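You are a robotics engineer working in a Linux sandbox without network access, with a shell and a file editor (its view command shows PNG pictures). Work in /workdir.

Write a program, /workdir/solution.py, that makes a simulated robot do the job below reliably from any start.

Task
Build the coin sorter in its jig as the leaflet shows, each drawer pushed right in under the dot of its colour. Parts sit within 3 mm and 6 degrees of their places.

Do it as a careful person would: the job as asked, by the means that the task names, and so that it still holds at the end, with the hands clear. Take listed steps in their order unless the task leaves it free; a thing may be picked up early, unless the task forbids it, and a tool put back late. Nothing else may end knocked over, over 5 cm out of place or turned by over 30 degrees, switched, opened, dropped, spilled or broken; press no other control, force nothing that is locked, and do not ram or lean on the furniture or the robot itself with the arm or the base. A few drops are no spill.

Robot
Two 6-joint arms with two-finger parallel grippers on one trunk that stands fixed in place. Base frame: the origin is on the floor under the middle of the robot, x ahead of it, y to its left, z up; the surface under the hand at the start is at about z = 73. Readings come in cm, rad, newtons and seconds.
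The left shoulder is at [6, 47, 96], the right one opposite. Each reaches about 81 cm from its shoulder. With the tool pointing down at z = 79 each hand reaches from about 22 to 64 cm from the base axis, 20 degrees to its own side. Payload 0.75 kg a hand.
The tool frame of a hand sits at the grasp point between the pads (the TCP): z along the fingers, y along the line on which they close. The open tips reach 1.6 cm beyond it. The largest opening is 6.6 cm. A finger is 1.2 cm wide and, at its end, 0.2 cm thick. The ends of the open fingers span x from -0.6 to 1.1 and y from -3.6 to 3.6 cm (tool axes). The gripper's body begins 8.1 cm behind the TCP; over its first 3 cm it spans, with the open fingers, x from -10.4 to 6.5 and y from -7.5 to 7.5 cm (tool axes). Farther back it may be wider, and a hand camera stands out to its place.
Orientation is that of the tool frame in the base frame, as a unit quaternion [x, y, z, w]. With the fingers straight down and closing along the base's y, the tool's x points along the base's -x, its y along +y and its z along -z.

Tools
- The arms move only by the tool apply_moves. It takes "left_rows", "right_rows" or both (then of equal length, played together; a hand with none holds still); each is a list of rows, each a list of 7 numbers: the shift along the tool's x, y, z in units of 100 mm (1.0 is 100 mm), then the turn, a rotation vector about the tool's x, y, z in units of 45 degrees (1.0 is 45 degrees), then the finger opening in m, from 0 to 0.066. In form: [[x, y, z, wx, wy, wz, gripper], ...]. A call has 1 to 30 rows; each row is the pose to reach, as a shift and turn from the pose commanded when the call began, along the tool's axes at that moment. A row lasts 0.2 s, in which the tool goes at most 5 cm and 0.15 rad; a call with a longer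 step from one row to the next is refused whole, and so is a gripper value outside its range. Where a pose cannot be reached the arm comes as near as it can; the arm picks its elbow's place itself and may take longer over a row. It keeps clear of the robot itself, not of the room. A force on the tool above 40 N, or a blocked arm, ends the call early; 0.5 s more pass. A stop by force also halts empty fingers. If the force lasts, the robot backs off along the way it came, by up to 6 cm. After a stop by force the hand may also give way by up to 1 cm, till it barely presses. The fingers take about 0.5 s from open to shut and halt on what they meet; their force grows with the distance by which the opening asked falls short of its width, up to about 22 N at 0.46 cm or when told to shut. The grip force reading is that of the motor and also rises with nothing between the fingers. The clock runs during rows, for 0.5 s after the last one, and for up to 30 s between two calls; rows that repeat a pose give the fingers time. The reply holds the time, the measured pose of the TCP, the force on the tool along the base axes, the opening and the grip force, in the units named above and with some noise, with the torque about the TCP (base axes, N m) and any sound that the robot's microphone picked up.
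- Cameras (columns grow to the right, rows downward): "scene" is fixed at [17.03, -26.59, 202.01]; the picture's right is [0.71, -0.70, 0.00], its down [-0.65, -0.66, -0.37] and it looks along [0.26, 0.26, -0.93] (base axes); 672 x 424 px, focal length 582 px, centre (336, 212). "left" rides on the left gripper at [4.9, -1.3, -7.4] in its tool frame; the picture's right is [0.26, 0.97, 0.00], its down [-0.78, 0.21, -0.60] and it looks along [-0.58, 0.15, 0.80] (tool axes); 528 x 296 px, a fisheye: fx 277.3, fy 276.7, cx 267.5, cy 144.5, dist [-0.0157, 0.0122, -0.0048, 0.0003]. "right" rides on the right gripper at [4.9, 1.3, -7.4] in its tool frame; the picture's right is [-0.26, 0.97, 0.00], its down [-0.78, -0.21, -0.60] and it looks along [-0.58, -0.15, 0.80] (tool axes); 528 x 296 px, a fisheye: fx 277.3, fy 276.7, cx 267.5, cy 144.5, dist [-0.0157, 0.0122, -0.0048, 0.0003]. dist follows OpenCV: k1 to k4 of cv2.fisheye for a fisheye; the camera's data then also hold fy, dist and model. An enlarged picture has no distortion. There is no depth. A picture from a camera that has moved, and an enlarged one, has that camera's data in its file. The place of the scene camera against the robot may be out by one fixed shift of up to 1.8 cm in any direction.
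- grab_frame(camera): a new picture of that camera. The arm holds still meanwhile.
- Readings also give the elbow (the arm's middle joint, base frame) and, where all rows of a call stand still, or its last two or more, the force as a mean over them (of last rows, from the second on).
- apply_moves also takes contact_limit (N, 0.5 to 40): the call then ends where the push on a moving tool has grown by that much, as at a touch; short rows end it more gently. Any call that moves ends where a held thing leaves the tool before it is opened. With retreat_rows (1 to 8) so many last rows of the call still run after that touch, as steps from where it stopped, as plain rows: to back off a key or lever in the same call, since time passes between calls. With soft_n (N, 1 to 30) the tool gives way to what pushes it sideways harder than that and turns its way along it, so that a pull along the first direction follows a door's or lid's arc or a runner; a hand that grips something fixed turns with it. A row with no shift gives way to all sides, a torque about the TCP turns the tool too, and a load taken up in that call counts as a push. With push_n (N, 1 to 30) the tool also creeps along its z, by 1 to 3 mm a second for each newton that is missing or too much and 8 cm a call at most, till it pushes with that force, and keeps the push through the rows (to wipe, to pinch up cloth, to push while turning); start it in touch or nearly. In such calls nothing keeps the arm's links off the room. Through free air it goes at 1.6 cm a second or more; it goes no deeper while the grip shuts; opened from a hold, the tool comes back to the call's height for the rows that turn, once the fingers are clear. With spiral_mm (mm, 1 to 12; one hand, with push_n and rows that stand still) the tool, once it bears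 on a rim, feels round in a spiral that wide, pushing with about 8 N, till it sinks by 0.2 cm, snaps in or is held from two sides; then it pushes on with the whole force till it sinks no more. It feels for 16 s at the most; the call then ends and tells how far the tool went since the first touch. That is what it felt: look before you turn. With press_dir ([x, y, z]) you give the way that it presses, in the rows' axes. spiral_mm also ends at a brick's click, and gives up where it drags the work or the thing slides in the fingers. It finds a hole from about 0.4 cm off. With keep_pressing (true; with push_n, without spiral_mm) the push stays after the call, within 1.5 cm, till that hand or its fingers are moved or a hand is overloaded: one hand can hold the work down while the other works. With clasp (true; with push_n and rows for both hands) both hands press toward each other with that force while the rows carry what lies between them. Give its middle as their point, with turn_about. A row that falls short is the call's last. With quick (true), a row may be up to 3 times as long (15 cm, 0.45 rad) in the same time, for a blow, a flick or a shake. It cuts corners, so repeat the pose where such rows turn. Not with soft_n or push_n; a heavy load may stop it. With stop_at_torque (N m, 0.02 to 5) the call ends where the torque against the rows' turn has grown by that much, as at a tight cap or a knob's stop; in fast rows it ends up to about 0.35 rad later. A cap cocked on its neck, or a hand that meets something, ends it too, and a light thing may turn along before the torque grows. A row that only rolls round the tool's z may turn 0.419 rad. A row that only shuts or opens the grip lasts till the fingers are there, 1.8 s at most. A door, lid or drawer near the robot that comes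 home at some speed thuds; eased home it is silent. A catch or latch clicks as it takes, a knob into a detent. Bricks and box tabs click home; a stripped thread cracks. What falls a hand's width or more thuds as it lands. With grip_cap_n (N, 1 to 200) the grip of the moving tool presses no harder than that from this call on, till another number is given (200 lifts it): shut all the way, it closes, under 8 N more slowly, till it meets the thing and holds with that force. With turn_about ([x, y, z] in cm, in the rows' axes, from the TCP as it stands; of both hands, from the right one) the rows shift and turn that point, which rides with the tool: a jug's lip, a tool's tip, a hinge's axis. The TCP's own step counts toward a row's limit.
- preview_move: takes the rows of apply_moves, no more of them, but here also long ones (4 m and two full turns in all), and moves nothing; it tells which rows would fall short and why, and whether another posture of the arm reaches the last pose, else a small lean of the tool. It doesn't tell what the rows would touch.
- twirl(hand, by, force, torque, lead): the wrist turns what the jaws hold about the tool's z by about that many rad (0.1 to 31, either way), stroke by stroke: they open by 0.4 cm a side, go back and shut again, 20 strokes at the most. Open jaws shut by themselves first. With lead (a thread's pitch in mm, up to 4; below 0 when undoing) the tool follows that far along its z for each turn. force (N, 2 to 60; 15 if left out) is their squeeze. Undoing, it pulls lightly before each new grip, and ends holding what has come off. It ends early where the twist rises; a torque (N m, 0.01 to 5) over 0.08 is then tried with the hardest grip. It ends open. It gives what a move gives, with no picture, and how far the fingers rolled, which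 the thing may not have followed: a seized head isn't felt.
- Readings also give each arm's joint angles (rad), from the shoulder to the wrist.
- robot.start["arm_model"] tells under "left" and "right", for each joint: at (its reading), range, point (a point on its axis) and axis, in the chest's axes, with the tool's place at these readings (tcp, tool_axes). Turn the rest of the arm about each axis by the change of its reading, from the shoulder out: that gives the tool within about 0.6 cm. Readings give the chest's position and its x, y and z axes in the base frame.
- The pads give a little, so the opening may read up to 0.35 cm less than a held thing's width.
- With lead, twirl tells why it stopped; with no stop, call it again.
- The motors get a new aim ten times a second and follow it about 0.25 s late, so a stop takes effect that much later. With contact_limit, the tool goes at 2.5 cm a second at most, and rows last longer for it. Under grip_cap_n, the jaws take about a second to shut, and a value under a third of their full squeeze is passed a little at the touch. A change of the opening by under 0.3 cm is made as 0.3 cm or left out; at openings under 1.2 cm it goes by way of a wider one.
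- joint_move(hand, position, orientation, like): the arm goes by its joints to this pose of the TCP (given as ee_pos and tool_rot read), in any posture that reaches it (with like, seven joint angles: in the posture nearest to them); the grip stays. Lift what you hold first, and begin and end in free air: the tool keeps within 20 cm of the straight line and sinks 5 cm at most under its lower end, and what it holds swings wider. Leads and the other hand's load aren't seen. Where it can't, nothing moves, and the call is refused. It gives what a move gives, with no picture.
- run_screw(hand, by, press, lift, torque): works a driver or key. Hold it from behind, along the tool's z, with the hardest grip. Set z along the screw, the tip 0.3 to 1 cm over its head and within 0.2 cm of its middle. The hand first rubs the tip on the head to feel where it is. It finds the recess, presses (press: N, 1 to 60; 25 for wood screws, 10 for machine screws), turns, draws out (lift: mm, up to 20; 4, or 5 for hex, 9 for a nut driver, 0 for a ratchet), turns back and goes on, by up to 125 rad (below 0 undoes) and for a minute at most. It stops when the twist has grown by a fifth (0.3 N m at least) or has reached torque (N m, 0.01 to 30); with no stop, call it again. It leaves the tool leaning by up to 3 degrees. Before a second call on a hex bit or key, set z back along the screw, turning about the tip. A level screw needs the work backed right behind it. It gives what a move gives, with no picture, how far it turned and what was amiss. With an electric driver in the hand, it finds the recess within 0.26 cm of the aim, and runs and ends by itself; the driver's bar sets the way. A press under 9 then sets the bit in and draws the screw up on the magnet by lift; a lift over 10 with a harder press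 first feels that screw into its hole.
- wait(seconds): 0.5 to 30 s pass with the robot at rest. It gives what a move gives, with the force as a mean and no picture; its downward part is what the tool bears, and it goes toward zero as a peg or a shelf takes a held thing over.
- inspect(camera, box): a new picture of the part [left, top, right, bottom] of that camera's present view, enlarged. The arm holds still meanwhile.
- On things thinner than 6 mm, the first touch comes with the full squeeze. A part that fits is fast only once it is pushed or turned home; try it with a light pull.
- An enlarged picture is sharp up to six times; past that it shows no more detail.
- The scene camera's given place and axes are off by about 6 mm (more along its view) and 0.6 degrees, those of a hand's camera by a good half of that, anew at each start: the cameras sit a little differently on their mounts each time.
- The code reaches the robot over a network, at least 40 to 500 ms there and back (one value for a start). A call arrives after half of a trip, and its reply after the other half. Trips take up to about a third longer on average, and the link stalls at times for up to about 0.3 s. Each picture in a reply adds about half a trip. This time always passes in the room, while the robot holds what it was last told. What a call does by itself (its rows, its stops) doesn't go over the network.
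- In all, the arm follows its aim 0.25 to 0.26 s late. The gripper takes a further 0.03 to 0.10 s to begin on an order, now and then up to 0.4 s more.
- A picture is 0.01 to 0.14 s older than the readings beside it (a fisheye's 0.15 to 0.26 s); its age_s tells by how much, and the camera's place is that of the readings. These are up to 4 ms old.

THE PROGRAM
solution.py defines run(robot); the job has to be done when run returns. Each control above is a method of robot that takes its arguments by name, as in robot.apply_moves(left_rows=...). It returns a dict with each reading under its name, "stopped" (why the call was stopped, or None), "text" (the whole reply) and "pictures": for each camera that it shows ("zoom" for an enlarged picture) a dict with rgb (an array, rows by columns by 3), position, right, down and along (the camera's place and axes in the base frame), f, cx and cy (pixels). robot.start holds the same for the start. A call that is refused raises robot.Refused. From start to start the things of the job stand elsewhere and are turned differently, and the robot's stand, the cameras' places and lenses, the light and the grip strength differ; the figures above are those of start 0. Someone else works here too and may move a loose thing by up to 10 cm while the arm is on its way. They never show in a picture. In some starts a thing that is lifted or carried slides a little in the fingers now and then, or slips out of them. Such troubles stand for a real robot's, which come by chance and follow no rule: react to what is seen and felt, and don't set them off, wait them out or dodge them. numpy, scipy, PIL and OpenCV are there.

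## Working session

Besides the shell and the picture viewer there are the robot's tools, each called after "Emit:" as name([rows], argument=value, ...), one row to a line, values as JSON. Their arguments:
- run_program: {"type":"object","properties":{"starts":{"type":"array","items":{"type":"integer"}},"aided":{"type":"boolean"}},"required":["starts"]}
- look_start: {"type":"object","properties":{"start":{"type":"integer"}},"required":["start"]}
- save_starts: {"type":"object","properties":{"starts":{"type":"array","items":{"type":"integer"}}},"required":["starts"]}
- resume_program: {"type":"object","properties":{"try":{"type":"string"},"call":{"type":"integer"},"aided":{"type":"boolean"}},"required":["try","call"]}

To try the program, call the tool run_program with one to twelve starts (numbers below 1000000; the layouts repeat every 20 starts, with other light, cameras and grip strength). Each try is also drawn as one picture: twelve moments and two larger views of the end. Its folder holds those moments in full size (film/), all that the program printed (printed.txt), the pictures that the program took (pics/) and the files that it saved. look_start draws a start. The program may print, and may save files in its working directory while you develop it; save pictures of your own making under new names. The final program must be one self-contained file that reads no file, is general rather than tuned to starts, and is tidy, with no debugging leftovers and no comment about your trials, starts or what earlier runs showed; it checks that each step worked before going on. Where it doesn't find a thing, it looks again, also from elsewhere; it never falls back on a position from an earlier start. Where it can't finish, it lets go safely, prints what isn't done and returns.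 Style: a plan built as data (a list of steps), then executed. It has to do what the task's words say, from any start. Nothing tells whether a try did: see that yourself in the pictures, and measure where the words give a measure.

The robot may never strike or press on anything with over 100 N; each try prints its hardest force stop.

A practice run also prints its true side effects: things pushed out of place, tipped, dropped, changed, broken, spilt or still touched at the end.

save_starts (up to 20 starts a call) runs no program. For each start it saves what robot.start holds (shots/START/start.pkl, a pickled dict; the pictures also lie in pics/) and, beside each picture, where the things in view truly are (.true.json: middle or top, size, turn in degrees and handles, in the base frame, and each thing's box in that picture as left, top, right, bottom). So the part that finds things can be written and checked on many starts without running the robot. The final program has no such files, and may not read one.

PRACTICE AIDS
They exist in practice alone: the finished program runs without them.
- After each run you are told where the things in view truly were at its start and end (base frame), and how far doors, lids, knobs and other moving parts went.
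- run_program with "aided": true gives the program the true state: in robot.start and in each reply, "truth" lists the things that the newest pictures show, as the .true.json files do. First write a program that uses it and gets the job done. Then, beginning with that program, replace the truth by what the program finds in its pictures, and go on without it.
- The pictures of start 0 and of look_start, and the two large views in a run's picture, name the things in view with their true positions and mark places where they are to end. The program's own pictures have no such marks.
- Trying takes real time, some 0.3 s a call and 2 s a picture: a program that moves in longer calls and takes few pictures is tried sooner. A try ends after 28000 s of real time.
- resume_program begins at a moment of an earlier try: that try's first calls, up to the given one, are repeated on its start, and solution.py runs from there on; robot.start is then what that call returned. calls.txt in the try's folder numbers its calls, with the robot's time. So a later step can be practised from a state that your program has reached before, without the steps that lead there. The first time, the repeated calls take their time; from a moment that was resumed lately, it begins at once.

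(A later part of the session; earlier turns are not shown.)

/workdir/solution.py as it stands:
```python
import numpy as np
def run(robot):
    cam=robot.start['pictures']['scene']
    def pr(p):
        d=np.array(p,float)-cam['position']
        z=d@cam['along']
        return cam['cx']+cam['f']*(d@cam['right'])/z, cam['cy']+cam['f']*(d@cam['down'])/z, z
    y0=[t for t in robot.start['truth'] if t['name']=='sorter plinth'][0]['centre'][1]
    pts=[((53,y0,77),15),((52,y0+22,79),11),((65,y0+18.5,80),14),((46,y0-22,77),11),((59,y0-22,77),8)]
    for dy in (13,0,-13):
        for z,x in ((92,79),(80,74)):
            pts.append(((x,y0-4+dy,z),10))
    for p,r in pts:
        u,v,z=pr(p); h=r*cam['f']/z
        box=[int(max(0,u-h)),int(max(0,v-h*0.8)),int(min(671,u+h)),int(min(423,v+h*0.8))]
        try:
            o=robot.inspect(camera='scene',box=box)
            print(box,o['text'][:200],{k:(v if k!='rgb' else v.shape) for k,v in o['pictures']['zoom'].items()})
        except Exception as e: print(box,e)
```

Emit:
run_program(starts=[1,7], aided=true)

```text
start 1: the program ran to its end; ended at 1 s after 11 calls; force stops 0; side effects: none; picture: runs/002_start1/film.png
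truly, at the start (base frame, cm): sorter wall middle [52.0, 16.0, 78.9], turned -90.0 degrees; sorter wall middle [52.0, 20.2, 78.9], turned -90.0 degrees; sorter wall middle [52.0, 24.4, 78.9], turned -90.0 degrees; sorter wall middle [52.0, 28.6, 78.9], turned -90.0 degrees; coin chute middle [65.0, 18.5, 79.8], turned -90.0 degrees; white coin drawer middle [45.8, -26.5, 76.8], turned -90.0 degrees; yellow coin drawer middle [58.8, -22.0, 76.8], turned -90.0 degrees; red coin drawer middle [45.8, -17.5, 76.8], turned -90.0 degrees; sorter plinth middle [53.0, 0.0, 76.5], turned -90.0 degrees; sorter board middle [54.0, 0.0, 74.7], turned -90.0 degrees
truly, at the end (base frame, cm): sorter wall middle [52.0, 16.0, 78.9], turned -90.0 degrees; sorter wall middle [52.0, 20.2, 78.9], turned -90.0 degrees; sorter wall middle [52.0, 24.4, 78.9], turned -90.0 degrees; sorter wall middle [52.0, 28.6, 78.9], turned -90.0 degrees; coin chute middle [65.0, 18.5, 79.8], turned -90.0 degrees; white coin drawer middle [45.8, -26.5, 76.8], turned -90.0 degrees; yellow coin drawer middle [58.8, -22.0, 76.8], turned -90.0 degrees; red coin drawer middle [45.8, -17.5, 76.8], turned -90.0 degrees; sorter plinth middle [53.0, 0.0, 76.5], turned -90.0 degrees; sorter board middle [54.0, 0.0, 74.7], turned -90.0 degrees
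 , 140.51]), 'right': array([ 0.9557, -0.2943,  0.    ]), 'down': array([-0.1973, -0.6409, -0.7419]), 'along': array([ 0.2183,  0.709 , -0.6705]), 'f': 1716.8, 'cx': 288.1, 'cy': -295.0, 'age_s': 0.074, 'rgb': (424, 672, 3)}
[376, 288, 476, 369] 5.23 times; it has an f, cx and cy of its own {'position': array([ 32.68, -58.4 , 140.51]), 'right': array([ 0.9557, -0.2943,  0.    ]), 'down': array([-0.1973, -0.6409, -0.7419]), 'along': array([ 0.2183,  0.709 , -0.6705]), 'f': 2437.5, 'cx': -135.1, 'cy': -397.8, 'age_s': 0.127, 'rgb': (424, 672, 3)}
[410, 86, 513, 169] 5.11 times; it has an f, cx and cy of its own {'position': array([ 32.68, -58.4 , 140.51]), 'right': array([ 0.9557, -0.2943,  0.    ]), 'down': array([-0.1973, -0.6409, -0.7419]), 'along': array([ 0.2183,  0.709 , -0.6705]), 'f': 2378.8, 'cx': -305.1, 'cy': 643.7, 'age_s': 0.068, 'rgb': (424, 672, 3)}
[382, 142, 477, 219] 5.51 times; it has an f, cx and cy of its own {'position': array([ 32.68, -58.4 , 140.51]), 'right': array([ 0.9557, -0.2943,  0.    ]), 'down': array([-0.1973, -0.6409, -0.7419]), 'along': array([ 0.2183,  0.709 , -0.6705]), 'f': 2564.1, 'cx': -178.9, 'cy': 385.5, 'age_s': 0.121, 'rgb': (424, 672, 3)}
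[440, 120, 555, 211] 4.66 times; it has an f, cx and cy of its own {'position': array([ 32.68, -58.4 , 140.51]), 'right': array([ 0.9557, -0.2943,  0.    ]), 'down': array([-0.1973, -0.6409, -0.7419]), 'along': array([ 0.2183,  0.709 , -0.6705]), 'f': 2169.6, 'cx': -416.5, 'cy': 428.7, 'age_s': 0.118, 'rgb': (424, 672, 3)}
[407, 179, 512, 264] 4.99 times; it has an f, cx and cy of its own {'position': array([ 32.68, -58.4 , 140.51]), 'right': array([ 0.9557, -0.2943,  0.    ]), 'down': array([-0.1973, -0.6409, -0.7419]), 'along': array([ 0.2183,  0.709 , -0.6705]), 'f': 2322.8, 'cx': -280.0, 'cy': 164.6, 'age_s': 0.105, 'rgb': (424, 672, 3)}
[478, 162, 608, 265] 4.12 times; it has an f, cx and cy of its own {'position': array([ 32.68, -58.4 , 140.51]), 'right': array([ 0.9557, -0.2943,  0.    ]), 'down': array([-0.1973, -0.6409, -0.7419]), 'along': array([ 0.2183,  0.709 , -0.6705]), 'f': 1916.9, 'cx': -516.1, 'cy': 205.8, 'age_s': 0.091, 'rgb': (424, 672, 3)}
[438, 225, 556, 319] 4.51 times; it has an f, cx and cy of its own {'position': array([ 32.68, -58.4 , 140.51]), 'right': array([ 0.9557, -0.2943,  0.    ]), 'down': array([-0.1973, -0.6409, -0.7419]), 'along': array([ 0.2183,  0.709 , -0.6705]), 'f': 2100.4, 'cx': -390.2, 'cy': -58.6, 'age_s': 0.088, 'rgb': (424, 672, 3)}

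start 7: the program ran to its end; ended at 3 s after 11 calls; force stops 0; side effects: none; picture: runs/002_start7/film.png
truly, at the start (base frame, cm): sorter wall middle [52.0, 11.0, 78.9], turned -90.0 degrees; sorter wall middle [52.0, 15.2, 78.9], turned -90.0 degrees; sorter wall middle [52.0, 19.4, 78.9], turned -90.0 degrees; sorter wall middle [52.0, 23.6, 78.9], turned -90.0 degrees; coin chute middle [65.0, 13.5, 79.8], turned -90.0 degrees; white coin drawer middle [45.8, -31.5, 76.8], turned -90.0 degrees; yellow coin drawer middle [58.8, -27.0, 76.8], turned -90.0 degrees; red coin drawer middle [45.8, -22.5, 76.8], turned -90.0 degrees; sorter plinth middle [53.0, -5.0, 76.5], turned -90.0 degrees; sorter board middle [54.0, -5.0, 74.7], turned -90.0 degrees
truly, at the end (base frame, cm): sorter wall middle [52.0, 11.0, 78.9], turned -90.0 degrees; sorter wall middle [52.0, 15.2, 78.9], turned -90.0 degrees; sorter wall middle [52.0, 19.4, 78.9], turned -90.0 degrees; sorter wall middle [52.0, 23.6, 78.9], turned -90.0 degrees; coin chute middle [65.0, 13.5, 79.8], turned -90.0 degrees; white coin drawer middle [45.8, -31.5, 76.8], turned -90.0 degrees; yellow coin drawer middle [58.8, -27.0, 76.8], turned -90.0 degrees; red coin drawer middle [45.8, -22.5, 76.8], turned -90.0 degrees; sorter plinth middle [53.0, -5.0, 76.5], turned -90.0 degrees; sorter board middle [54.0, -5.0, 74.7], turned -90.0 degrees
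19.56,  -8.05, 163.85]), 'right': array([ 0.2074, -0.9783,  0.    ]), 'down': array([-0.8876, -0.1882, -0.4203]), 'along': array([ 0.4112,  0.0872, -0.9074]), 'f': 2110.8, 'cx': -238.4, 'cy': -184.8, 'age_s': 0.032, 'rgb': (424, 672, 3)}
[452, 203, 552, 283] 5.30 times; it has an f, cx and cy of its own {'position': array([ 19.56,  -8.05, 163.85]), 'right': array([ 0.2074, -0.9783,  0.    ]), 'down': array([-0.8876, -0.1882, -0.4203]), 'along': array([ 0.4112,  0.0872, -0.9074]), 'f': 3087.1, 'cx': -543.8, 'cy': 47.7, 'age_s': 0.048, 'rgb': (424, 672, 3)}
[275, 1, 403, 103] 4.16 times; it has an f, cx and cy of its own {'position': array([ 19.56,  -8.05, 163.85]), 'right': array([ 0.2074, -0.9783,  0.    ]), 'down': array([-0.8876, -0.1882, -0.4203]), 'along': array([ 0.4112,  0.0872, -0.9074]), 'f': 2421.2, 'cx': 323.5, 'cy': 877.1, 'age_s': 0.03, 'rgb': (424, 672, 3)}
[274, 75, 391, 169] 4.51 times; it has an f, cx and cy of its own {'position': array([ 19.56,  -8.05, 163.85]), 'right': array([ 0.2074, -0.9783,  0.    ]), 'down': array([-0.8876, -0.1882, -0.4203]), 'along': array([ 0.4112,  0.0872, -0.9074]), 'f': 2627.3, 'cx': 351.8, 'cy': 618.0, 'age_s': 0.046, 'rgb': (424, 672, 3)}
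[357, 14, 487, 118] 4.08 times; it has an f, cx and cy of its own {'position': array([ 19.56,  -8.05, 163.85]), 'right': array([ 0.2074, -0.9783,  0.    ]), 'down': array([-0.8876, -0.1882, -0.4203]), 'along': array([ 0.4112,  0.0872, -0.9074]), 'f': 2374.7, 'cx': -14.6, 'cy': 807.2, 'age_s': 0.018, 'rgb': (424, 672, 3)}
[349, 88, 467, 182] 4.51 times; it has an f, cx and cy of its own {'position': array([ 19.56,  -8.05, 163.85]), 'right': array([ 0.2074, -0.9783,  0.    ]), 'down': array([-0.8876, -0.1882, -0.4203]), 'along': array([ 0.4112,  0.0872, -0.9074]), 'f': 2627.3, 'cx': 11.2, 'cy': 559.3, 'age_s': 0.034, 'rgb': (424, 672, 3)}
[441, 27, 572, 133] 4.00 times; it has an f, cx and cy of its own {'position': array([ 19.56,  -8.05, 163.85]), 'right': array([ 0.2074, -0.9783,  0.    ]), 'down': array([-0.8876, -0.1882, -0.4203]), 'along': array([ 0.4112,  0.0872, -0.9074]), 'f': 2329.9, 'cx': -346.0, 'cy': 740.0, 'age_s': 0.049, 'rgb': (424, 672, 3)}
[425, 101, 545, 197] 4.42 times; it has an f, cx and cy of its own {'position': array([ 19.56,  -8.05, 163.85]), 'right': array([ 0.2074, -0.9783,  0.    ]), 'down': array([-0.8876, -0.1882, -0.4203]), 'along': array([ 0.4112,  0.0872, -0.9074]), 'f': 2572.6, 'cx': -322.1, 'cy': 490.2, 'age_s': 0.022, 'rgb': (424, 672, 3)}
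```

```bash
cd /workdir; ls -R runs/002_start1; cat runs/002_start1/calls.txt; cat > mont.py <<'E'
import sys
from PIL import Image
def mont(files,out,cols=2,scale=1.0):
    ims=[Image.open(f).convert('RGB') for f in files]
    w=max(i.width for i in ims);h=max(i.height for i in ims)
    rows=(len(ims)+cols-1)//cols
    im=Image.new('RGB',(w*cols,h*rows))
    for k,i in enumerate(ims): im.paste(i,((k%cols)*w,(k//cols)*h))
    if scale!=1: im=im.resize((int(im.width*scale),int(im.height*scale)),Image.LANCZOS)
    im.save(out)
if __name__=='__main__':
    mont(sys.argv[4:],sys.argv[1],int(sys.argv[2]),float(sys.argv[3]))
E
f=(runs/002_start7/pics/*zoom*.png); python3 mont.py pics/a.png 3 1 ${f[@]:5:6}; python3 mont.py pics/b.png 3 1 ${f[@]:0:5}; f=(runs/002_start1/pics/*zoom*.png);python3 mont.py pics/c.png 3 1 ${f[@]:0:5}
```

```text
runs/002_start1:
calls.txt
film
film.png
pics
printed.txt
solution.py

runs/002_start1/film:
00_0s.png
01_0s.png
02_0s.png
03_0s.png
04_0s.png
05_0s.png
06_1s.png
07_1s.png
08_1s.png
09_1s.png
10_1s.png
11_1s.png

runs/002_start1/pics:
000_left.json
000_left.png
000_right.json
000_right.png
000_scene.json
000_scene.png
001_zoom.json
001_zoom.png
002_zoom.json
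002_zoom.png
003_zoom.json
003_zoom.png
004_zoom.json
004_zoom.png
005_zoom.json
005_zoom.png
006_zoom.json
006_zoom.png
007_zoom.json
007_zoom.png
008_zoom.json
008_zoom.png
009_zoom.json
009_zoom.png
010_zoom.json
010_zoom.png
011_zoom.json
011_zoom.png
1 0.1 s inspect
2 0.2 s inspect
3 0.4 s inspect
4 0.5 s inspect
5 0.6 s inspect
6 0.8 s inspect
7 0.9 s inspect
8 1.0 s inspect
9 1.1 s inspect
10 1.2 s inspect
11 1.4 s inspect
```

View /workdir/pics/a.png

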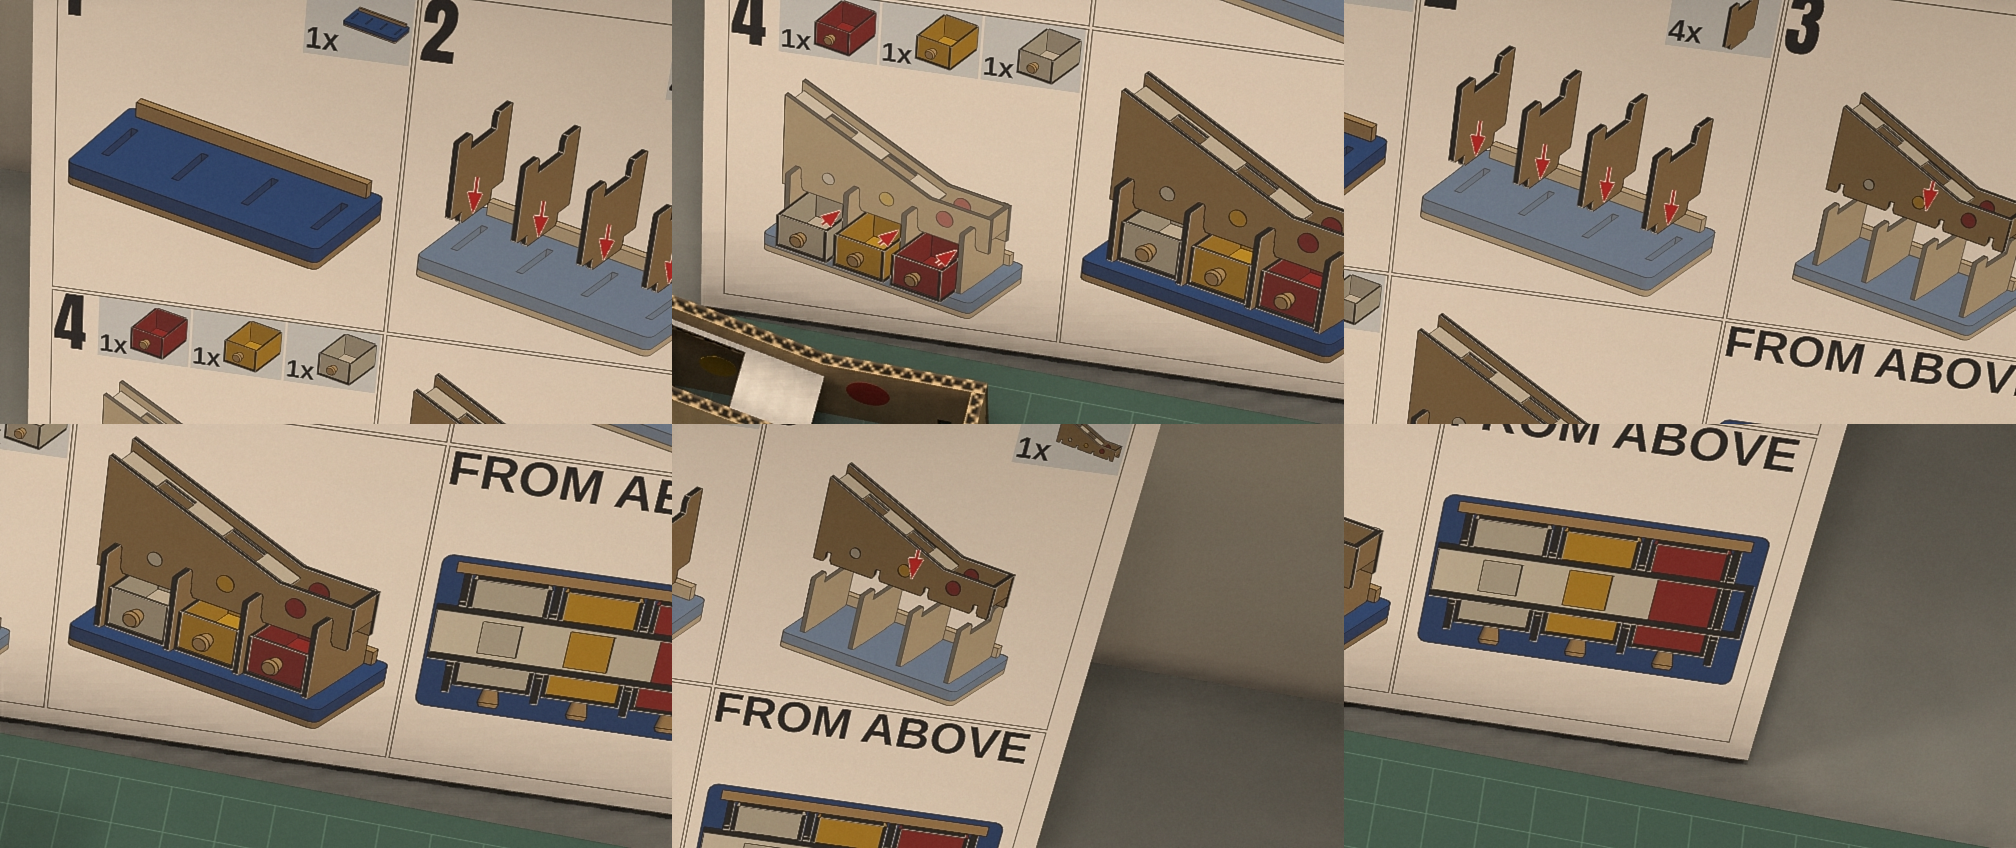

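View /workdir/pics/b.png

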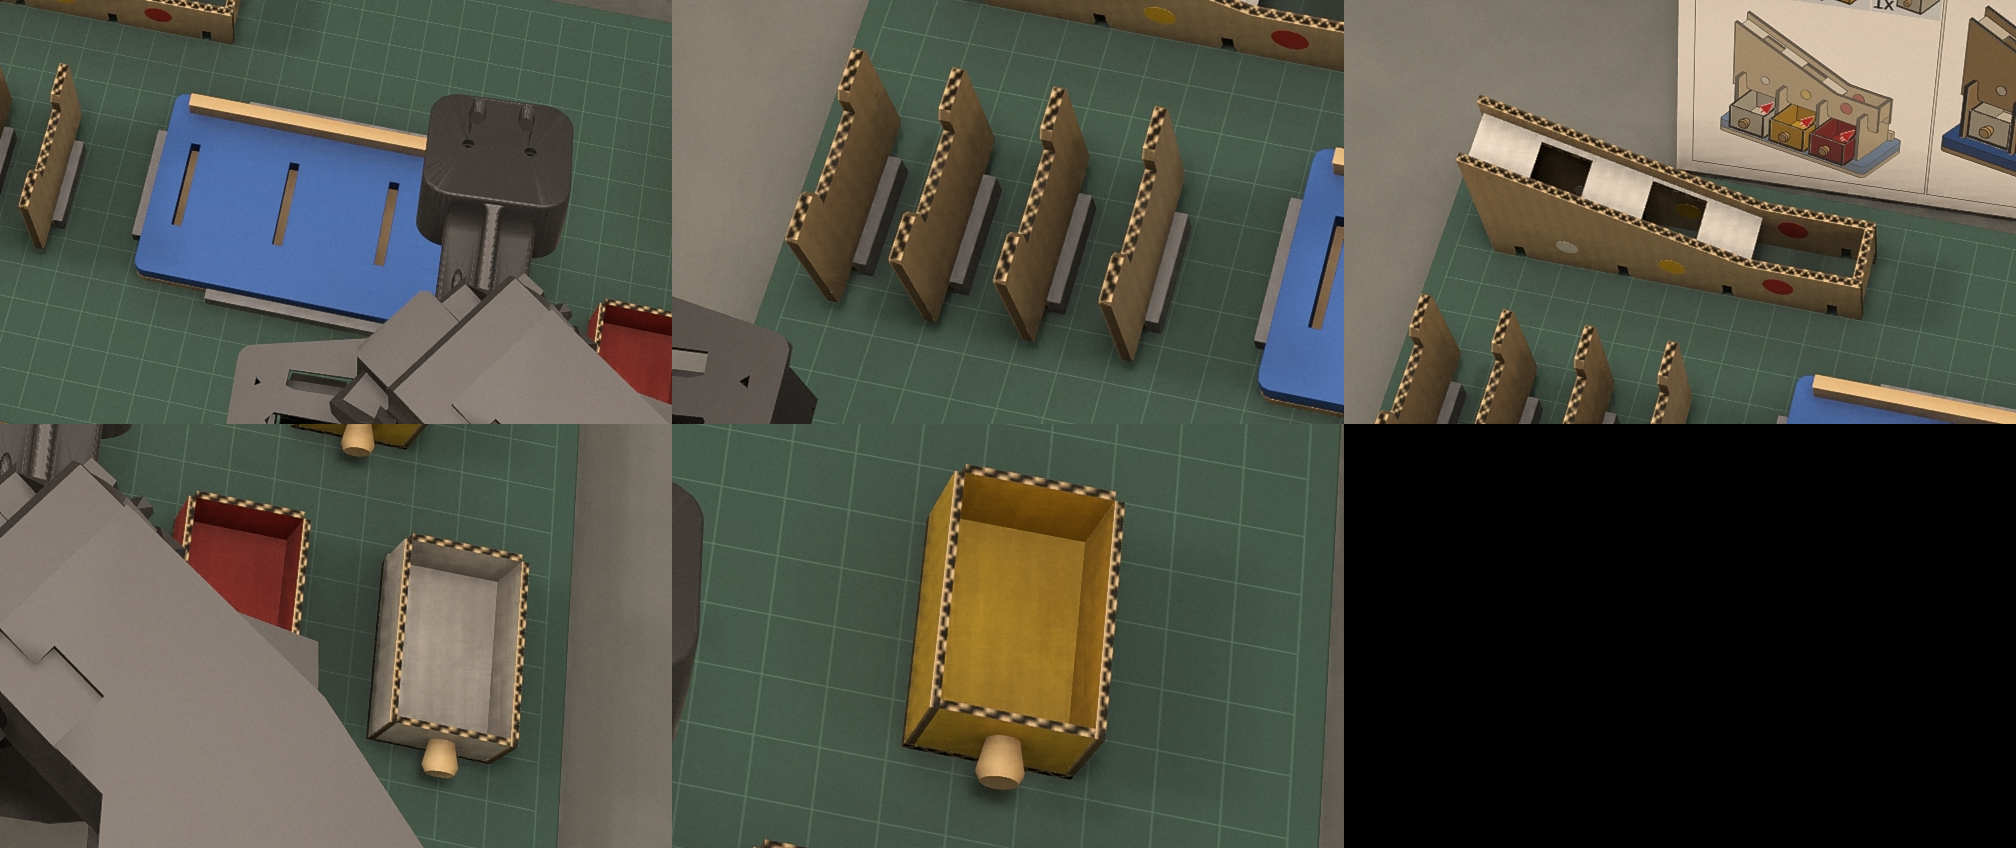

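View /workdir/pics/c.png

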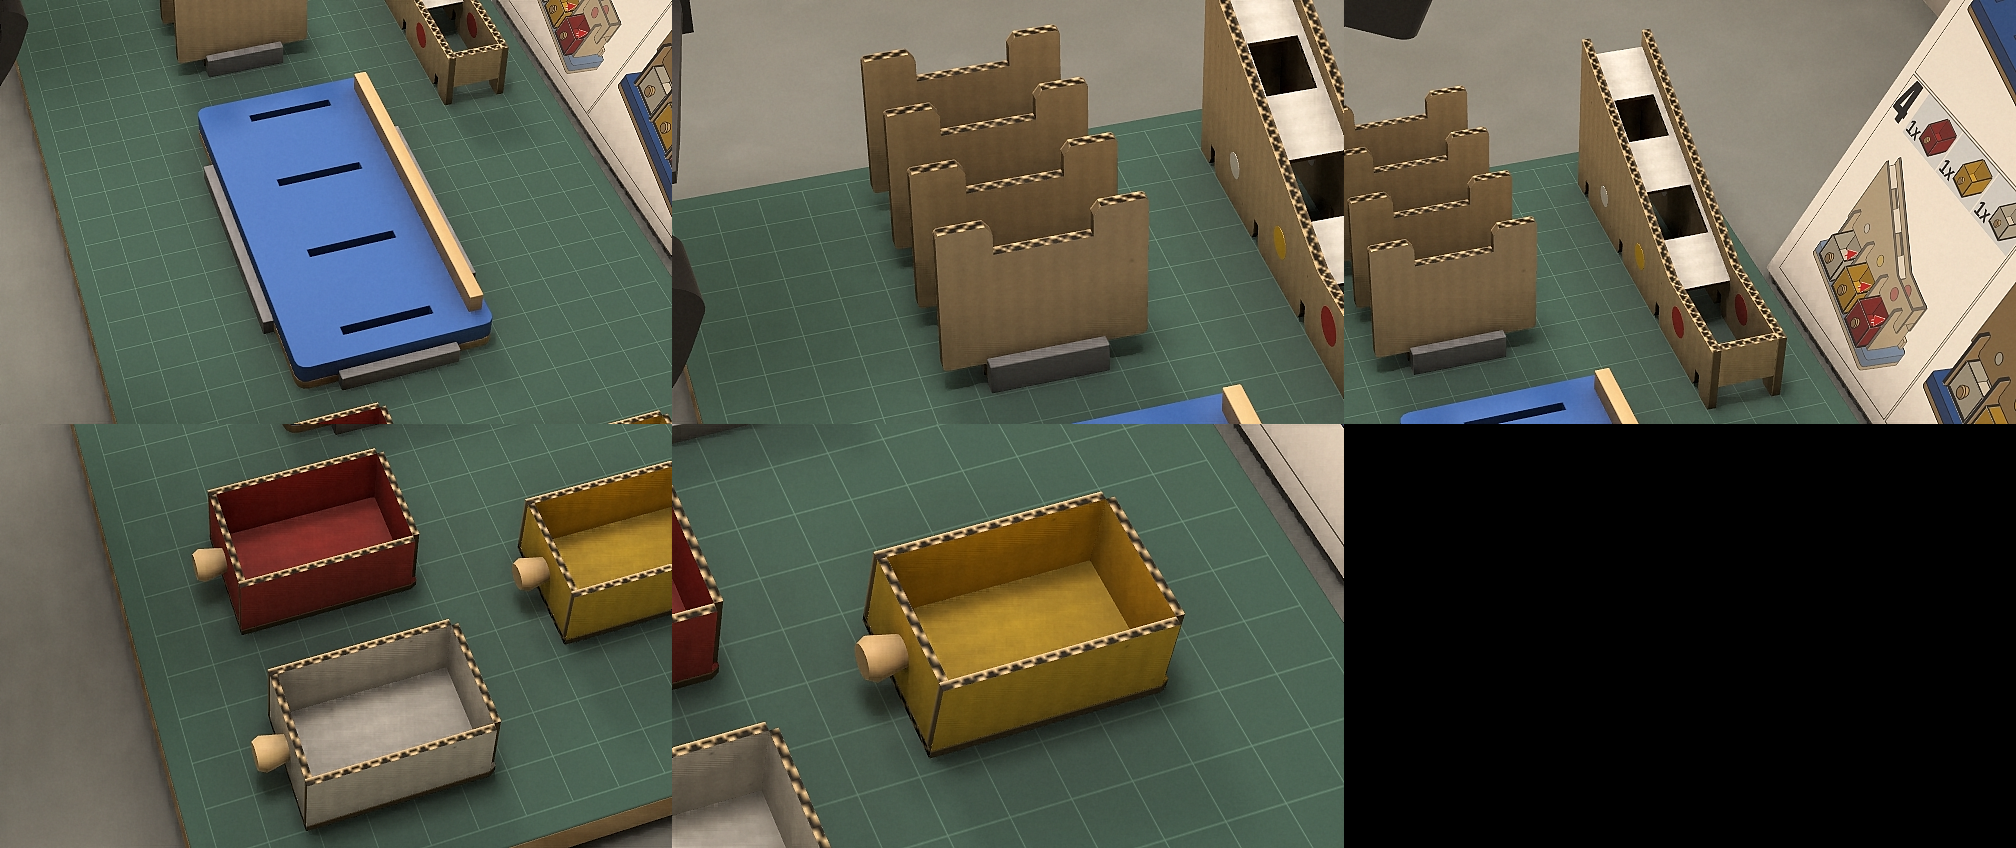

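```bash
cd /workdir; mkdir -p dev; cat > dev/base0.py <<'E'
import numpy as np, pickle, time, math
from scipy.spatial.transform import Rotation as Rot
DOWN=np.array([[-1.,0,0],[0,1,0],[0,0,-1]])
def rv(v): return Rot.from_rotvec(v).as_matrix()
def lg(R): return Rot.from_matrix(R).as_rotvec()
def rz(d): return rv([0,0,np.radians(d)])
def ry(d): return rv([0,np.radians(d),0])
def rx(d): return rv([np.radians(d),0,0])
class B:
    def __init__(s,robot):
        s.r=robot; s.last=dict(robot.start); s.log=[]; s.g={'left':.066,'right':.066}
    def up(s,o,tag):
        s.last.update({k:v for k,v in o.items()})
        s.log.append((tag,{k:v for k,v in o.items()}))
        return o
    def pose(s,h): return np.array(s.last[h+'_ee_pos']),Rot.from_quat(s.last[h+'_tool_rot']).as_matrix()
    def step(s,h,dp,dw=(0,0,0),g=None,speed=2.5,hold=0,tag='',**kw):
        p,R=s.pose(h)
        if g is not None: s.g[h]=g
        d=R.T@np.array(dp,float); w=R.T@np.array(dw,float)
        n=int(min(30-hold,max(1,math.ceil(np.linalg.norm(d)/speed),math.ceil(np.linalg.norm(w)/.12))))
        rows=[[*(d*k/n/10),*(w*k/n/(np.pi/4)),s.g[h]] for k in list(range(1,n+1))+[n]*hold]
        rows=[[float(x) for x in r] for r in rows]
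        t=time.time()
        o=s.r.apply_moves(**{h+'_rows':rows},**kw)
        return s.up(o,('move',h,list(dp),list(dw),tag))
    def go(s,h,p,R,g=None,n=1,**kw):
        for i in range(n):
            q,Q=s.pose(h)
            o=s.step(h,np.array(p)-q,lg(R@Q.T),g,**kw)
        q,Q=s.pose(h)
        print('go',h,np.round(p,2),'err',np.round(q-p,2),np.round(np.degrees(lg(Q@R.T)),2),o['stopped'],o[h+'_wrist_force'])
        return o
    def grab(s,c,tag=''): return s.up(s.r.grab_frame(camera=c),('grab',c,tag))
    def zoom(s,c,box,tag=''): return s.up(s.r.inspect(camera=c,box=[int(x) for x in box]),('zoom',c,tag))
    def save(s):
        L=[]
        for t,o in s.log:
            o=dict(o); o['pictures']={c:dict(p) for c,p in o.get('pictures',{}).items()}
            L.append((t,o))
        pickle.dump((dict(s.r.start),L),open('log.pkl','wb'))
E
cat dev/base0.py > solution.py; cat >> solution.py <<'E'
def run(robot):
    b=B(robot)
    t=time.time()
    o=b.go('left',[50,22,95],DOWN); print(o['text'],list(o.keys()),list(o['pictures'].keys()),type(o['pictures']),time.time()-t)
    o=b.go('left',[50,22,95],DOWN)
    o=b.go('left',[50,22,95],DOWN)
    o=b.go('left',[50,22,95],DOWN)
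    o=b.grab('left'); print(o['text'],list(o.keys()))
    o=b.zoom('left',[0,0,528,296]); print(o['text'],{k:(v if k!='rgb' else v.shape) for k,v in o['pictures']['zoom'].items()})
    o=b.zoom('left',[164,0,364,150]); print(o['text'],{k:(v if k!='rgb' else v.shape) for k,v in o['pictures']['zoom'].items()})
    o=b.zoom('left',[0,0,200,150]); print(o['text'],{k:(v if k!='rgb' else v.shape) for k,v in o['pictures']['zoom'].items()})
    for ax in range(3):
        for sg in (1,-1):
            for i in range(5):
                d=np.zeros(3); d[ax]=.15*sg
                p0,_=b.pose('left')
                o=b.step('left',d)
                print(d,np.round(b.pose('left')[0]-p0,2),o['left_wrist_force'],o['left_joint angles'],o['time'])
    b.save()
E
```

```text
(no output)
```

Emit:
run_program(starts=[0])

```text
start 0: the program ran to its end; ended at 30 s after 38 calls; force stops 0; side effects: none; picture: runs/003_start0/film.png
truly, at the start (base frame, cm): sorter wall middle [52.0, 16.0, 78.9], turned -90.0 degrees; sorter wall middle [52.0, 20.2, 78.9], turned -90.0 degrees; sorter wall middle [52.0, 24.4, 78.9], turned -90.0 degrees; sorter wall middle [52.0, 28.6, 78.9], turned -90.0 degrees; coin chute middle [65.0, 18.5, 79.8], turned -90.0 degrees; white coin drawer middle [45.9, -26.5, 76.8], turned -90.0 degrees; yellow coin drawer middle [58.9, -22.0, 76.8], turned -90.0 degrees; red coin drawer middle [45.9, -17.5, 76.8], turned -90.0 degrees; sorter plinth middle [53.0, 0.0, 76.5], turned -90.0 degrees; sorter board middle [54.0, 0.0, 74.7], turned -90.0 degrees
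truly, at the end (base frame, cm): sorter wall middle [52.0, 16.0, 78.9], turned -90.0 degrees; sorter wall middle [52.0, 20.2, 78.9], turned -90.0 degrees; sorter wall middle [52.0, 24.4, 78.9], turned -90.0 degrees; sorter wall middle [52.0, 28.6, 78.9], turned -90.0 degrees; coin chute middle [65.0, 18.5, 79.8], turned -90.0 degrees; white coin drawer middle [45.9, -26.5, 76.8], turned -90.0 degrees; yellow coin drawer middle [58.9, -22.0, 76.8], turned -90.0 degrees; red coin drawer middle [45.9, -17.5, 76.8], turned -90.0 degrees; sorter plinth middle [53.0, 0.0, 76.5], turned -90.0 degrees; sorter board middle [54.0, 0.0, 74.7], turned -90.0 degrees; sorter leaflet middle [81.4, 11.8, 86.3], turned -89.0 degrees
  0.    0.  ] [-0.16  0.07 -0.28] [6.1, -3.2, 1.8] [0.504, 0.571, 0.0, 1.105, 0.002, 1.473, 0.504] 11.8
[-0.15  0.    0.  ] [-0.12  0.07 -0.34] [7.1, -3.2, 2.2] [0.504, 0.571, 0.0, 1.117, 0.002, 1.468, 0.504] 12.6
[-0.15  0.    0.  ] [-0.13  0.05 -0.16] [8.1, -5.1, 1.1] [0.506, 0.569, 0.0, 1.122, 0.002, 1.466, 0.504] 13.4
[0.   0.15 0.  ] [-0.08  0.01 -0.15] [7.1, -4.3, 0.8] [0.506, 0.569, 0.0, 1.127, 0.002, 1.463, 0.504] 14.2
[0.   0.15 0.  ] [-0.03  0.01 -0.02] [8.8, -4.5, 1.0] [0.506, 0.569, 0.0, 1.129, 0.002, 1.463, 0.504] 15.1
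[0.   0.15 0.  ] [-0.04  0.14 -0.2 ] [8.9, -6.7, 1.2] [0.504, 0.569, 0.0, 1.136, 0.002, 1.461, 0.503] 15.9
[0.   0.15 0.  ] [ 0.05  0.14 -0.02] [9.2, -5.3, 1.4] [0.501, 0.569, 0.0, 1.138, 0.003, 1.461, 0.499] 16.7
[0.   0.15 0.  ] [ 0.    0.1  -0.11] [10.0, -6.5, 2.0] [0.499, 0.567, 0.0, 1.141, 0.003, 1.457, 0.497] 17.5
[ 0.   -0.15  0.  ] [ 0.02  0.03 -0.01] [8.7, -5.5, 1.1] [0.499, 0.567, 0.0, 1.143, 0.003, 1.456, 0.497] 18.3
[ 0.   -0.15  0.  ] [-0.01  0.    0.  ] [2.8, -1.8, -1.5] [0.499, 0.567, 0.0, 1.143, 0.003, 1.456, 0.497] 19.2
[ 0.   -0.15  0.  ] [-0.04 -0.08  0.02] [4.2, -2.3, -1.2] [0.501, 0.567, 0.0, 1.143, 0.003, 1.456, 0.497] 20.0
[ 0.   -0.15  0.  ] [-0.05 -0.11  0.03] [0.2, 0.5, -1.8] [0.503, 0.567, 0.0, 1.143, 0.003, 1.456, 0.501] 20.8
[ 0.   -0.15  0.  ] [ 0.   -0.21  0.11] [-3.3, 2.2, -3.1] [0.506, 0.567, 0.0, 1.14, 0.003, 1.456, 0.503] 21.6
[0.   0.   0.15] [-0.02  0.    0.04] [-1.7, 1.6, -2.7] [0.506, 0.565, 0.0, 1.138, 0.003, 1.457, 0.504] 22.6
[0.   0.   0.15] [-0.04 -0.01  0.13] [-2.9, 2.7, -3.7] [0.506, 0.565, 0.0, 1.134, 0.003, 1.464, 0.504] 23.4
[0.   0.   0.15] [ 0.07 -0.03  0.24] [-4.2, 2.1, -2.7] [0.506, 0.565, 0.0, 1.127, 0.003, 1.468, 0.504] 24.2
[0.   0.   0.15] [-0.03  0.01  0.09] [-3.3, 2.0, -3.4] [0.508, 0.565, 0.0, 1.124, 0.003, 1.473, 0.504] 25.0
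[0.   0.   0.15] [ 0.08 -0.05  0.29] [-4.2, 2.4, -3.1] [0.508, 0.565, 0.0, 1.115, 0.003, 1.48, 0.504] 25.9
[ 0.    0.   -0.15] [ 0.01 -0.01  0.03] [-1.5, 1.7, -1.4] [0.508, 0.565, 0.0, 1.114, 0.003, 1.48, 0.504] 26.7
[ 0.    0.   -0.15] [ 0.02 -0.02  0.02] [3.3, -2.0, 1.0] [0.508, 0.565, 0.0, 1.114, 0.003, 1.478, 0.506] 27.5
[ 0.    0.   -0.15] [ 0.03 -0.03 -0.07] [7.1, -4.0, 2.3] [0.508, 0.565, 0.0, 1.117, 0.003, 1.473, 0.506] 28.3
[ 0.    0.   -0.15] [ 0.03 -0.03 -0.03] [8.0, -3.1, 2.5] [0.508, 0.565, 0.0, 1.119, 0.003, 1.47, 0.506] 29.1
[ 0.    0.   -0.15] [-0.03  0.01 -0.2 ] [6.3, -3.0, 1.7] [0.508, 0.564, 0.0, 1.124, 0.003, 1.464, 0.506] 30.0
```

```bash
cd /workdir; d=$(ls -d runs/* | tail -1); ls $d $d/pics | head -40; cat $d/printed.txt
```

```text
runs/003_start0:
calls.txt
film
film.png
log.pkl
pics
printed.txt
solution.py

runs/003_start0/pics:
000_left.json
000_left.png
000_right.json
000_right.png
000_scene.json
000_scene.png
005_left.json
005_left.png
006_zoom.json
006_zoom.png
007_zoom.json
007_zoom.png
008_zoom.json
008_zoom.png
go left [50 22 95] err [-0.34 -0.2   0.23] [0.   0.11 0.  ] None [-9.4, 4.0, -2.5]
time: 1.6
left_ee_pos: [49.66, 21.8, 95.23]
left_tool_rot: [0.0, 1.0, 0.0, -0.001]
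left_wrist_force: [-9.4, 4.0, -2.5]
left_moment: [-0.12, -0.16, 0.06]
left_width: 6.6
left_gripper_force: 0.1
left_joint angles: [0.524, 0.545, 0.0, 1.138, 0.0, 1.461, 0.522]
left_elbow: [23.89, 36.7, 118.6]
right_ee_pos: [33.98, -10.07, 99.99]
right_tool_rot: [-0.001, 1.0, -0.004, -0.003]
right_wrist_force: [0.9, 0.0, 0.8]
right_moment: [-0.06, 0.08, 0.0]
right_width: 6.6
right_gripper_force: 0.1
right_joint angles: [0.923, 0.377, 0.0, 1.251, -0.002, 1.525, 0.922]
right_elbow: [16.01, -33.8, 121.71]
left joints allow a turn about the tool's z of: [3.491, -2.443]
chest position: [0.01, -0.0, 96.03]
chest axes: [[1.0, 0.0, 0.0], [0.0, 1.0, 0.0], [0.0, 0.0, 1.0]] ['stopped', 'text', 'time', 'left_ee_pos', 'left_tool_rot', 'left_wrist_force', 'left_moment', 'left_width', 'left_gripper_force', 'left_joint angles', 'left_elbow', 'right_ee_pos', 'right_tool_rot', 'right_wrist_force', 'right_moment', 'right_width', 'right_gripper_force', 'right_joint angles', 'right_elbow', "left joints allow a turn about the tool's z of", 'chest position', 'chest axes', 'pictures'] [] <class 'dict'> 0.8398866653442383
go left [50 22 95] err [ 0.08 -0.05  0.04] [0.11 0.11 0.  ] None [-10.1, 5.2, -2.1]
go left [50 22 95] err [ 0.15 -0.07 -0.32] [ 0.   -0.11  0.  ] None [5.0, -3.5, 2.3]
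go left [50 22 95] err [ 0.07  0.01 -0.45] [0.11 0.11 0.  ] None [6.1, -4.3, 1.2]
taken ['stopped', 'text', 'taken', 'pictures']
0.55 times; it has an f, cx and cy of its own {'position': array([ 45.17,  20.79, 101.87]), 'right': array([-2.576e-01,  9.663e-01,  6.000e-04]), 'down': array([0.7769, 0.2068, 0.5947]), 'along': array([ 0.5746,  0.1537, -0.8039]), 'f': 151.7, 'cx': 272.0, 'cy': 258.7, 'age_s': 0.186, 'rgb': (528, 528, 3)}
2.26 times; it has an f, cx and cy of its own {'position': array([ 45.17,  20.79, 101.87]), 'right': array([-2.576e-01,  9.663e-01,  6.000e-04]), 'down': array([0.7769, 0.2068, 0.5947]), 'along': array([ 0.5745,  0.1537, -0.8039]), 'f': 627.2, 'cx': 274.1, 'cy': 449.2, 'age_s': 0.197, 'rgb': (528, 528, 3)}
1.26 times; it has an f, cx and cy of its own {'position': array([ 45.17,  20.8 , 101.87]), 'right': array([-2.576e-01,  9.663e-01,  7.000e-04]), 'down': array([0.777 , 0.2067, 0.5946]), 'along': array([ 0.5745,  0.1538, -0.804 ]), 'f': 349.9, 'cx': 614.8, 'cy': 425.0, 'age_s': 0.182, 'rgb': (528, 528, 3)}
[0.15 0.   0.  ] [-0.01  0.11 -0.01] [-5.8, 3.6, -2.9] [0.515, 0.559, 0.0, 1.138, 0.0, 1.45, 0.513] 5.7
[0.15 0.   0.  ] [ 0.09 -0.01  0.18] [-7.5, 3.5, -3.3] [0.513, 0.559, 0.0, 1.133, 0.0, 1.454, 0.513] 6.6
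[0.15 0.   0.  ] [0.34 0.09 0.69] [-10.8, 4.5, -2.3] [0.508, 0.56, 0.0, 1.107, 0.002, 1.47, 0.506] 7.7
[0.15 0.   0.  ] [ 0.16  0.04 -0.05] [-10.3, 4.8, -1.8] [0.506, 0.565, 0.0, 1.1, 0.002, 1.473, 0.504] 8.5
[0.15 0.   0.  ] [ 0.11 -0.04 -0.02] [-10.5, 5.3, -2.6] [0.506, 0.571, 0.0, 1.091, 0.002, 1.477, 0.504] 9.3
[-0.15  0.    0.  ] [0.01 0.   0.  ] [-1.2, 0.5, 0.4] [0.504, 0.571, 0.0, 1.091, 0.002, 1.477, 0.504] 10.2
[-0.15  0.    0.  ] [-0.07  0.05 -0.12] [4.4, -2.2, 3.0] [0.504, 0.571, 0.0, 1.094, 0.002, 1.477, 0.504] 11.0
[-0.15  0.    0.  ] [-0.16  0.07 -0.28] [6.1, -3.2, 1.8] [0.504, 0.571, 0.0, 1.105, 0.002, 1.473, 0.504] 11.8
[-0.15  0.    0.  ] [-0.12  0.07 -0.34] [7.1, -3.2, 2.2] [0.504, 0.571, 0.0, 1.117, 0.002, 1.468, 0.504] 12.6
[-0.15  0.    0.  ] [-0.13  0.05 -0.16] [8.1, -5.1, 1.1] [0.506, 0.569, 0.0, 1.122, 0.002, 1.466, 0.504] 13.4
[0.   0.15 0.  ] [-0.08  0.01 -0.15] [7.1, -4.3, 0.8] [0.506, 0.569, 0.0, 1.127, 0.002, 1.463, 0.504] 14.2
[0.   0.15 0.  ] [-0.03  0.01 -0.02] [8.8, -4.5, 1.0] [0.506, 0.569, 0.0, 1.129, 0.002, 1.463, 0.504] 15.1
[0.   0.15 0.  ] [-0.04  0.14 -0.2 ] [8.9, -6.7, 1.2] [0.504, 0.569, 0.0, 1.136, 0.002, 1.461, 0.503] 15.9
[0.   0.15 0.  ] [ 0.05  0.14 -0.02] [9.2, -5.3, 1.4] [0.501, 0.569, 0.0, 1.138, 0.003, 1.461, 0.499] 16.7
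[0.   0.15 0.  ] [ 0.    0.1  -0.11] [10.0, -6.5, 2.0] [0.499, 0.567, 0.0, 1.141, 0.003, 1.457, 0.497] 17.5
[ 0.   -0.15  0.  ] [ 0.02  0.03 -0.01] [8.7, -5.5, 1.1] [0.499, 0.567, 0.0, 1.143, 0.003, 1.456, 0.497] 18.3
[ 0.   -0.15  0.  ] [-0.01  0.    0.  ] [2.8, -1.8, -1.5] [0.499, 0.567, 0.0, 1.143, 0.003, 1.456, 0.497] 19.2
[ 0.   -0.15  0.  ] [-0.04 -0.08  0.02] [4.2, -2.3, -1.2] [0.501, 0.567, 0.0, 1.143, 0.003, 1.456, 0.497] 20.0
[ 0.   -0.15  0.  ] [-0.05 -0.11  0.03] [0.2, 0.5, -1.8] [0.503, 0.567, 0.0, 1.143, 0.003, 1.456, 0.501] 20.8
[ 0.   -0.15  0.  ] [ 0.   -0.21  0.11] [-3.3, 2.2, -3.1] [0.506, 0.567, 0.0, 1.14, 0.003, 1.456, 0.503] 21.6
[0.   0.   0.15] [-0.02  0.    0.04] [-1.7, 1.6, -2.7] [0.506, 0.565, 0.0, 1.138, 0.003, 1.457, 0.504] 22.6
[0.   0.   0.15] [-0.04 -0.01  0.13] [-2.9, 2.7, -3.7] [0.506, 0.565, 0.0, 1.134, 0.003, 1.464, 0.504] 23.4
[0.   0.   0.15] [ 0.07 -0.03  0.24] [-4.2, 2.1, -2.7] [0.506, 0.565, 0.0, 1.127, 0.003, 1.468, 0.504] 24.2
[0.   0.   0.15] [-0.03  0.01  0.09] [-3.3, 2.0, -3.4] [0.508, 0.565, 0.0, 1.124, 0.003, 1.473, 0.504] 25.0
[0.   0.   0.15] [ 0.08 -0.05  0.29] [-4.2, 2.4, -3.1] [0.508, 0.565, 0.0, 1.115, 0.003, 1.48, 0.504] 25.9
[ 0.    0.   -0.15] [ 0.01 -0.01  0.03] [-1.5, 1.7, -1.4] [0.508, 0.565, 0.0, 1.114, 0.003, 1.48, 0.504] 26.7
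[ 0.    0.   -0.15] [ 0.02 -0.02  0.02] [3.3, -2.0, 1.0] [0.508, 0.565, 0.0, 1.114, 0.003, 1.478, 0.506] 27.5
[ 0.    0.   -0.15] [ 0.03 -0.03 -0.07] [7.1, -4.0, 2.3] [0.508, 0.565, 0.0, 1.117, 0.003, 1.473, 0.506] 28.3
[ 0.    0.   -0.15] [ 0.03 -0.03 -0.03] [8.0, -3.1, 2.5] [0.508, 0.565, 0.0, 1.119, 0.003, 1.47, 0.506] 29.1
[ 0.    0.   -0.15] [-0.03  0.01 -0.2 ] [6.3, -3.0, 1.7] [0.508, 0.564, 0.0, 1.124, 0.003, 1.464, 0.506] 30.0
```

```bash
cd /workdir; d=runs/003_start0/pics; python3 mont.py pics/a.png 4 1 $d/005_left.png $d/00[678]_zoom.png
```

```text
(no output)
```

View /workdir/pics/a.png

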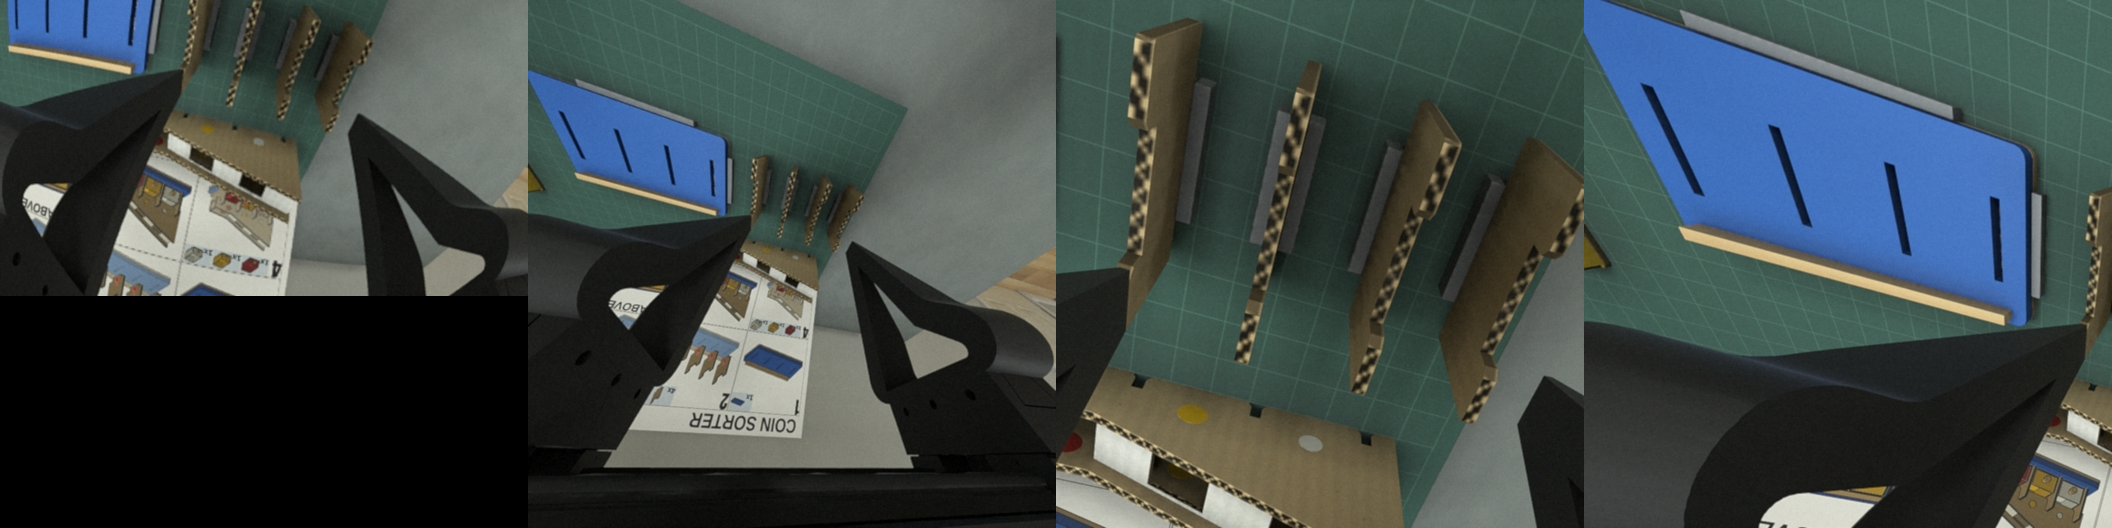

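```bash
cd /workdir; cat > dev/util.py <<'E'
import json, numpy as np, cv2, pickle, glob
from PIL import Image
def load(f):
    d=json.load(open(f[:-4]+'.json')); d={k:(np.array(v) if isinstance(v,list) else v) for k,v in d.items()}
    d['rgb']=np.array(Image.open(f).convert('RGB')); return d
def proj(c,P):
    d=np.asarray(P,float)-c['position']; z=d@c['along']
    return np.stack([c['cx']+c['f']*(d@c['right'])/z, c['cy']+c['f']*(d@c['down'])/z],-1)
def rect(c,x0,x1,y0,y1,z,s):
    X,Y=np.meshgrid(np.arange(x1,x0,-1/s),np.arange(y1,y0,-1/s),indexing='ij')
    uv=proj(c,np.stack([X,Y,0*X+z],-1)).astype(np.float32)
    return cv2.remap(c['rgb'],uv[...,0]-.5,uv[...,1]-.5,cv2.INTER_CUBIC)
def save(f,a): Image.fromarray(a).save(f)
E
python3 -c "
import sys; sys.path.insert(0,'dev')
from util import *
a=[]
for s,y in ((3,-5),(4,0)):
    c=load(f'shots/{s}/pics/000_scene.png')
    a.append(rect(c,34,74,y-36,y+36,75,20))
save('pics/a.png',np.vstack(a))
"
```

```text
(no output)
```

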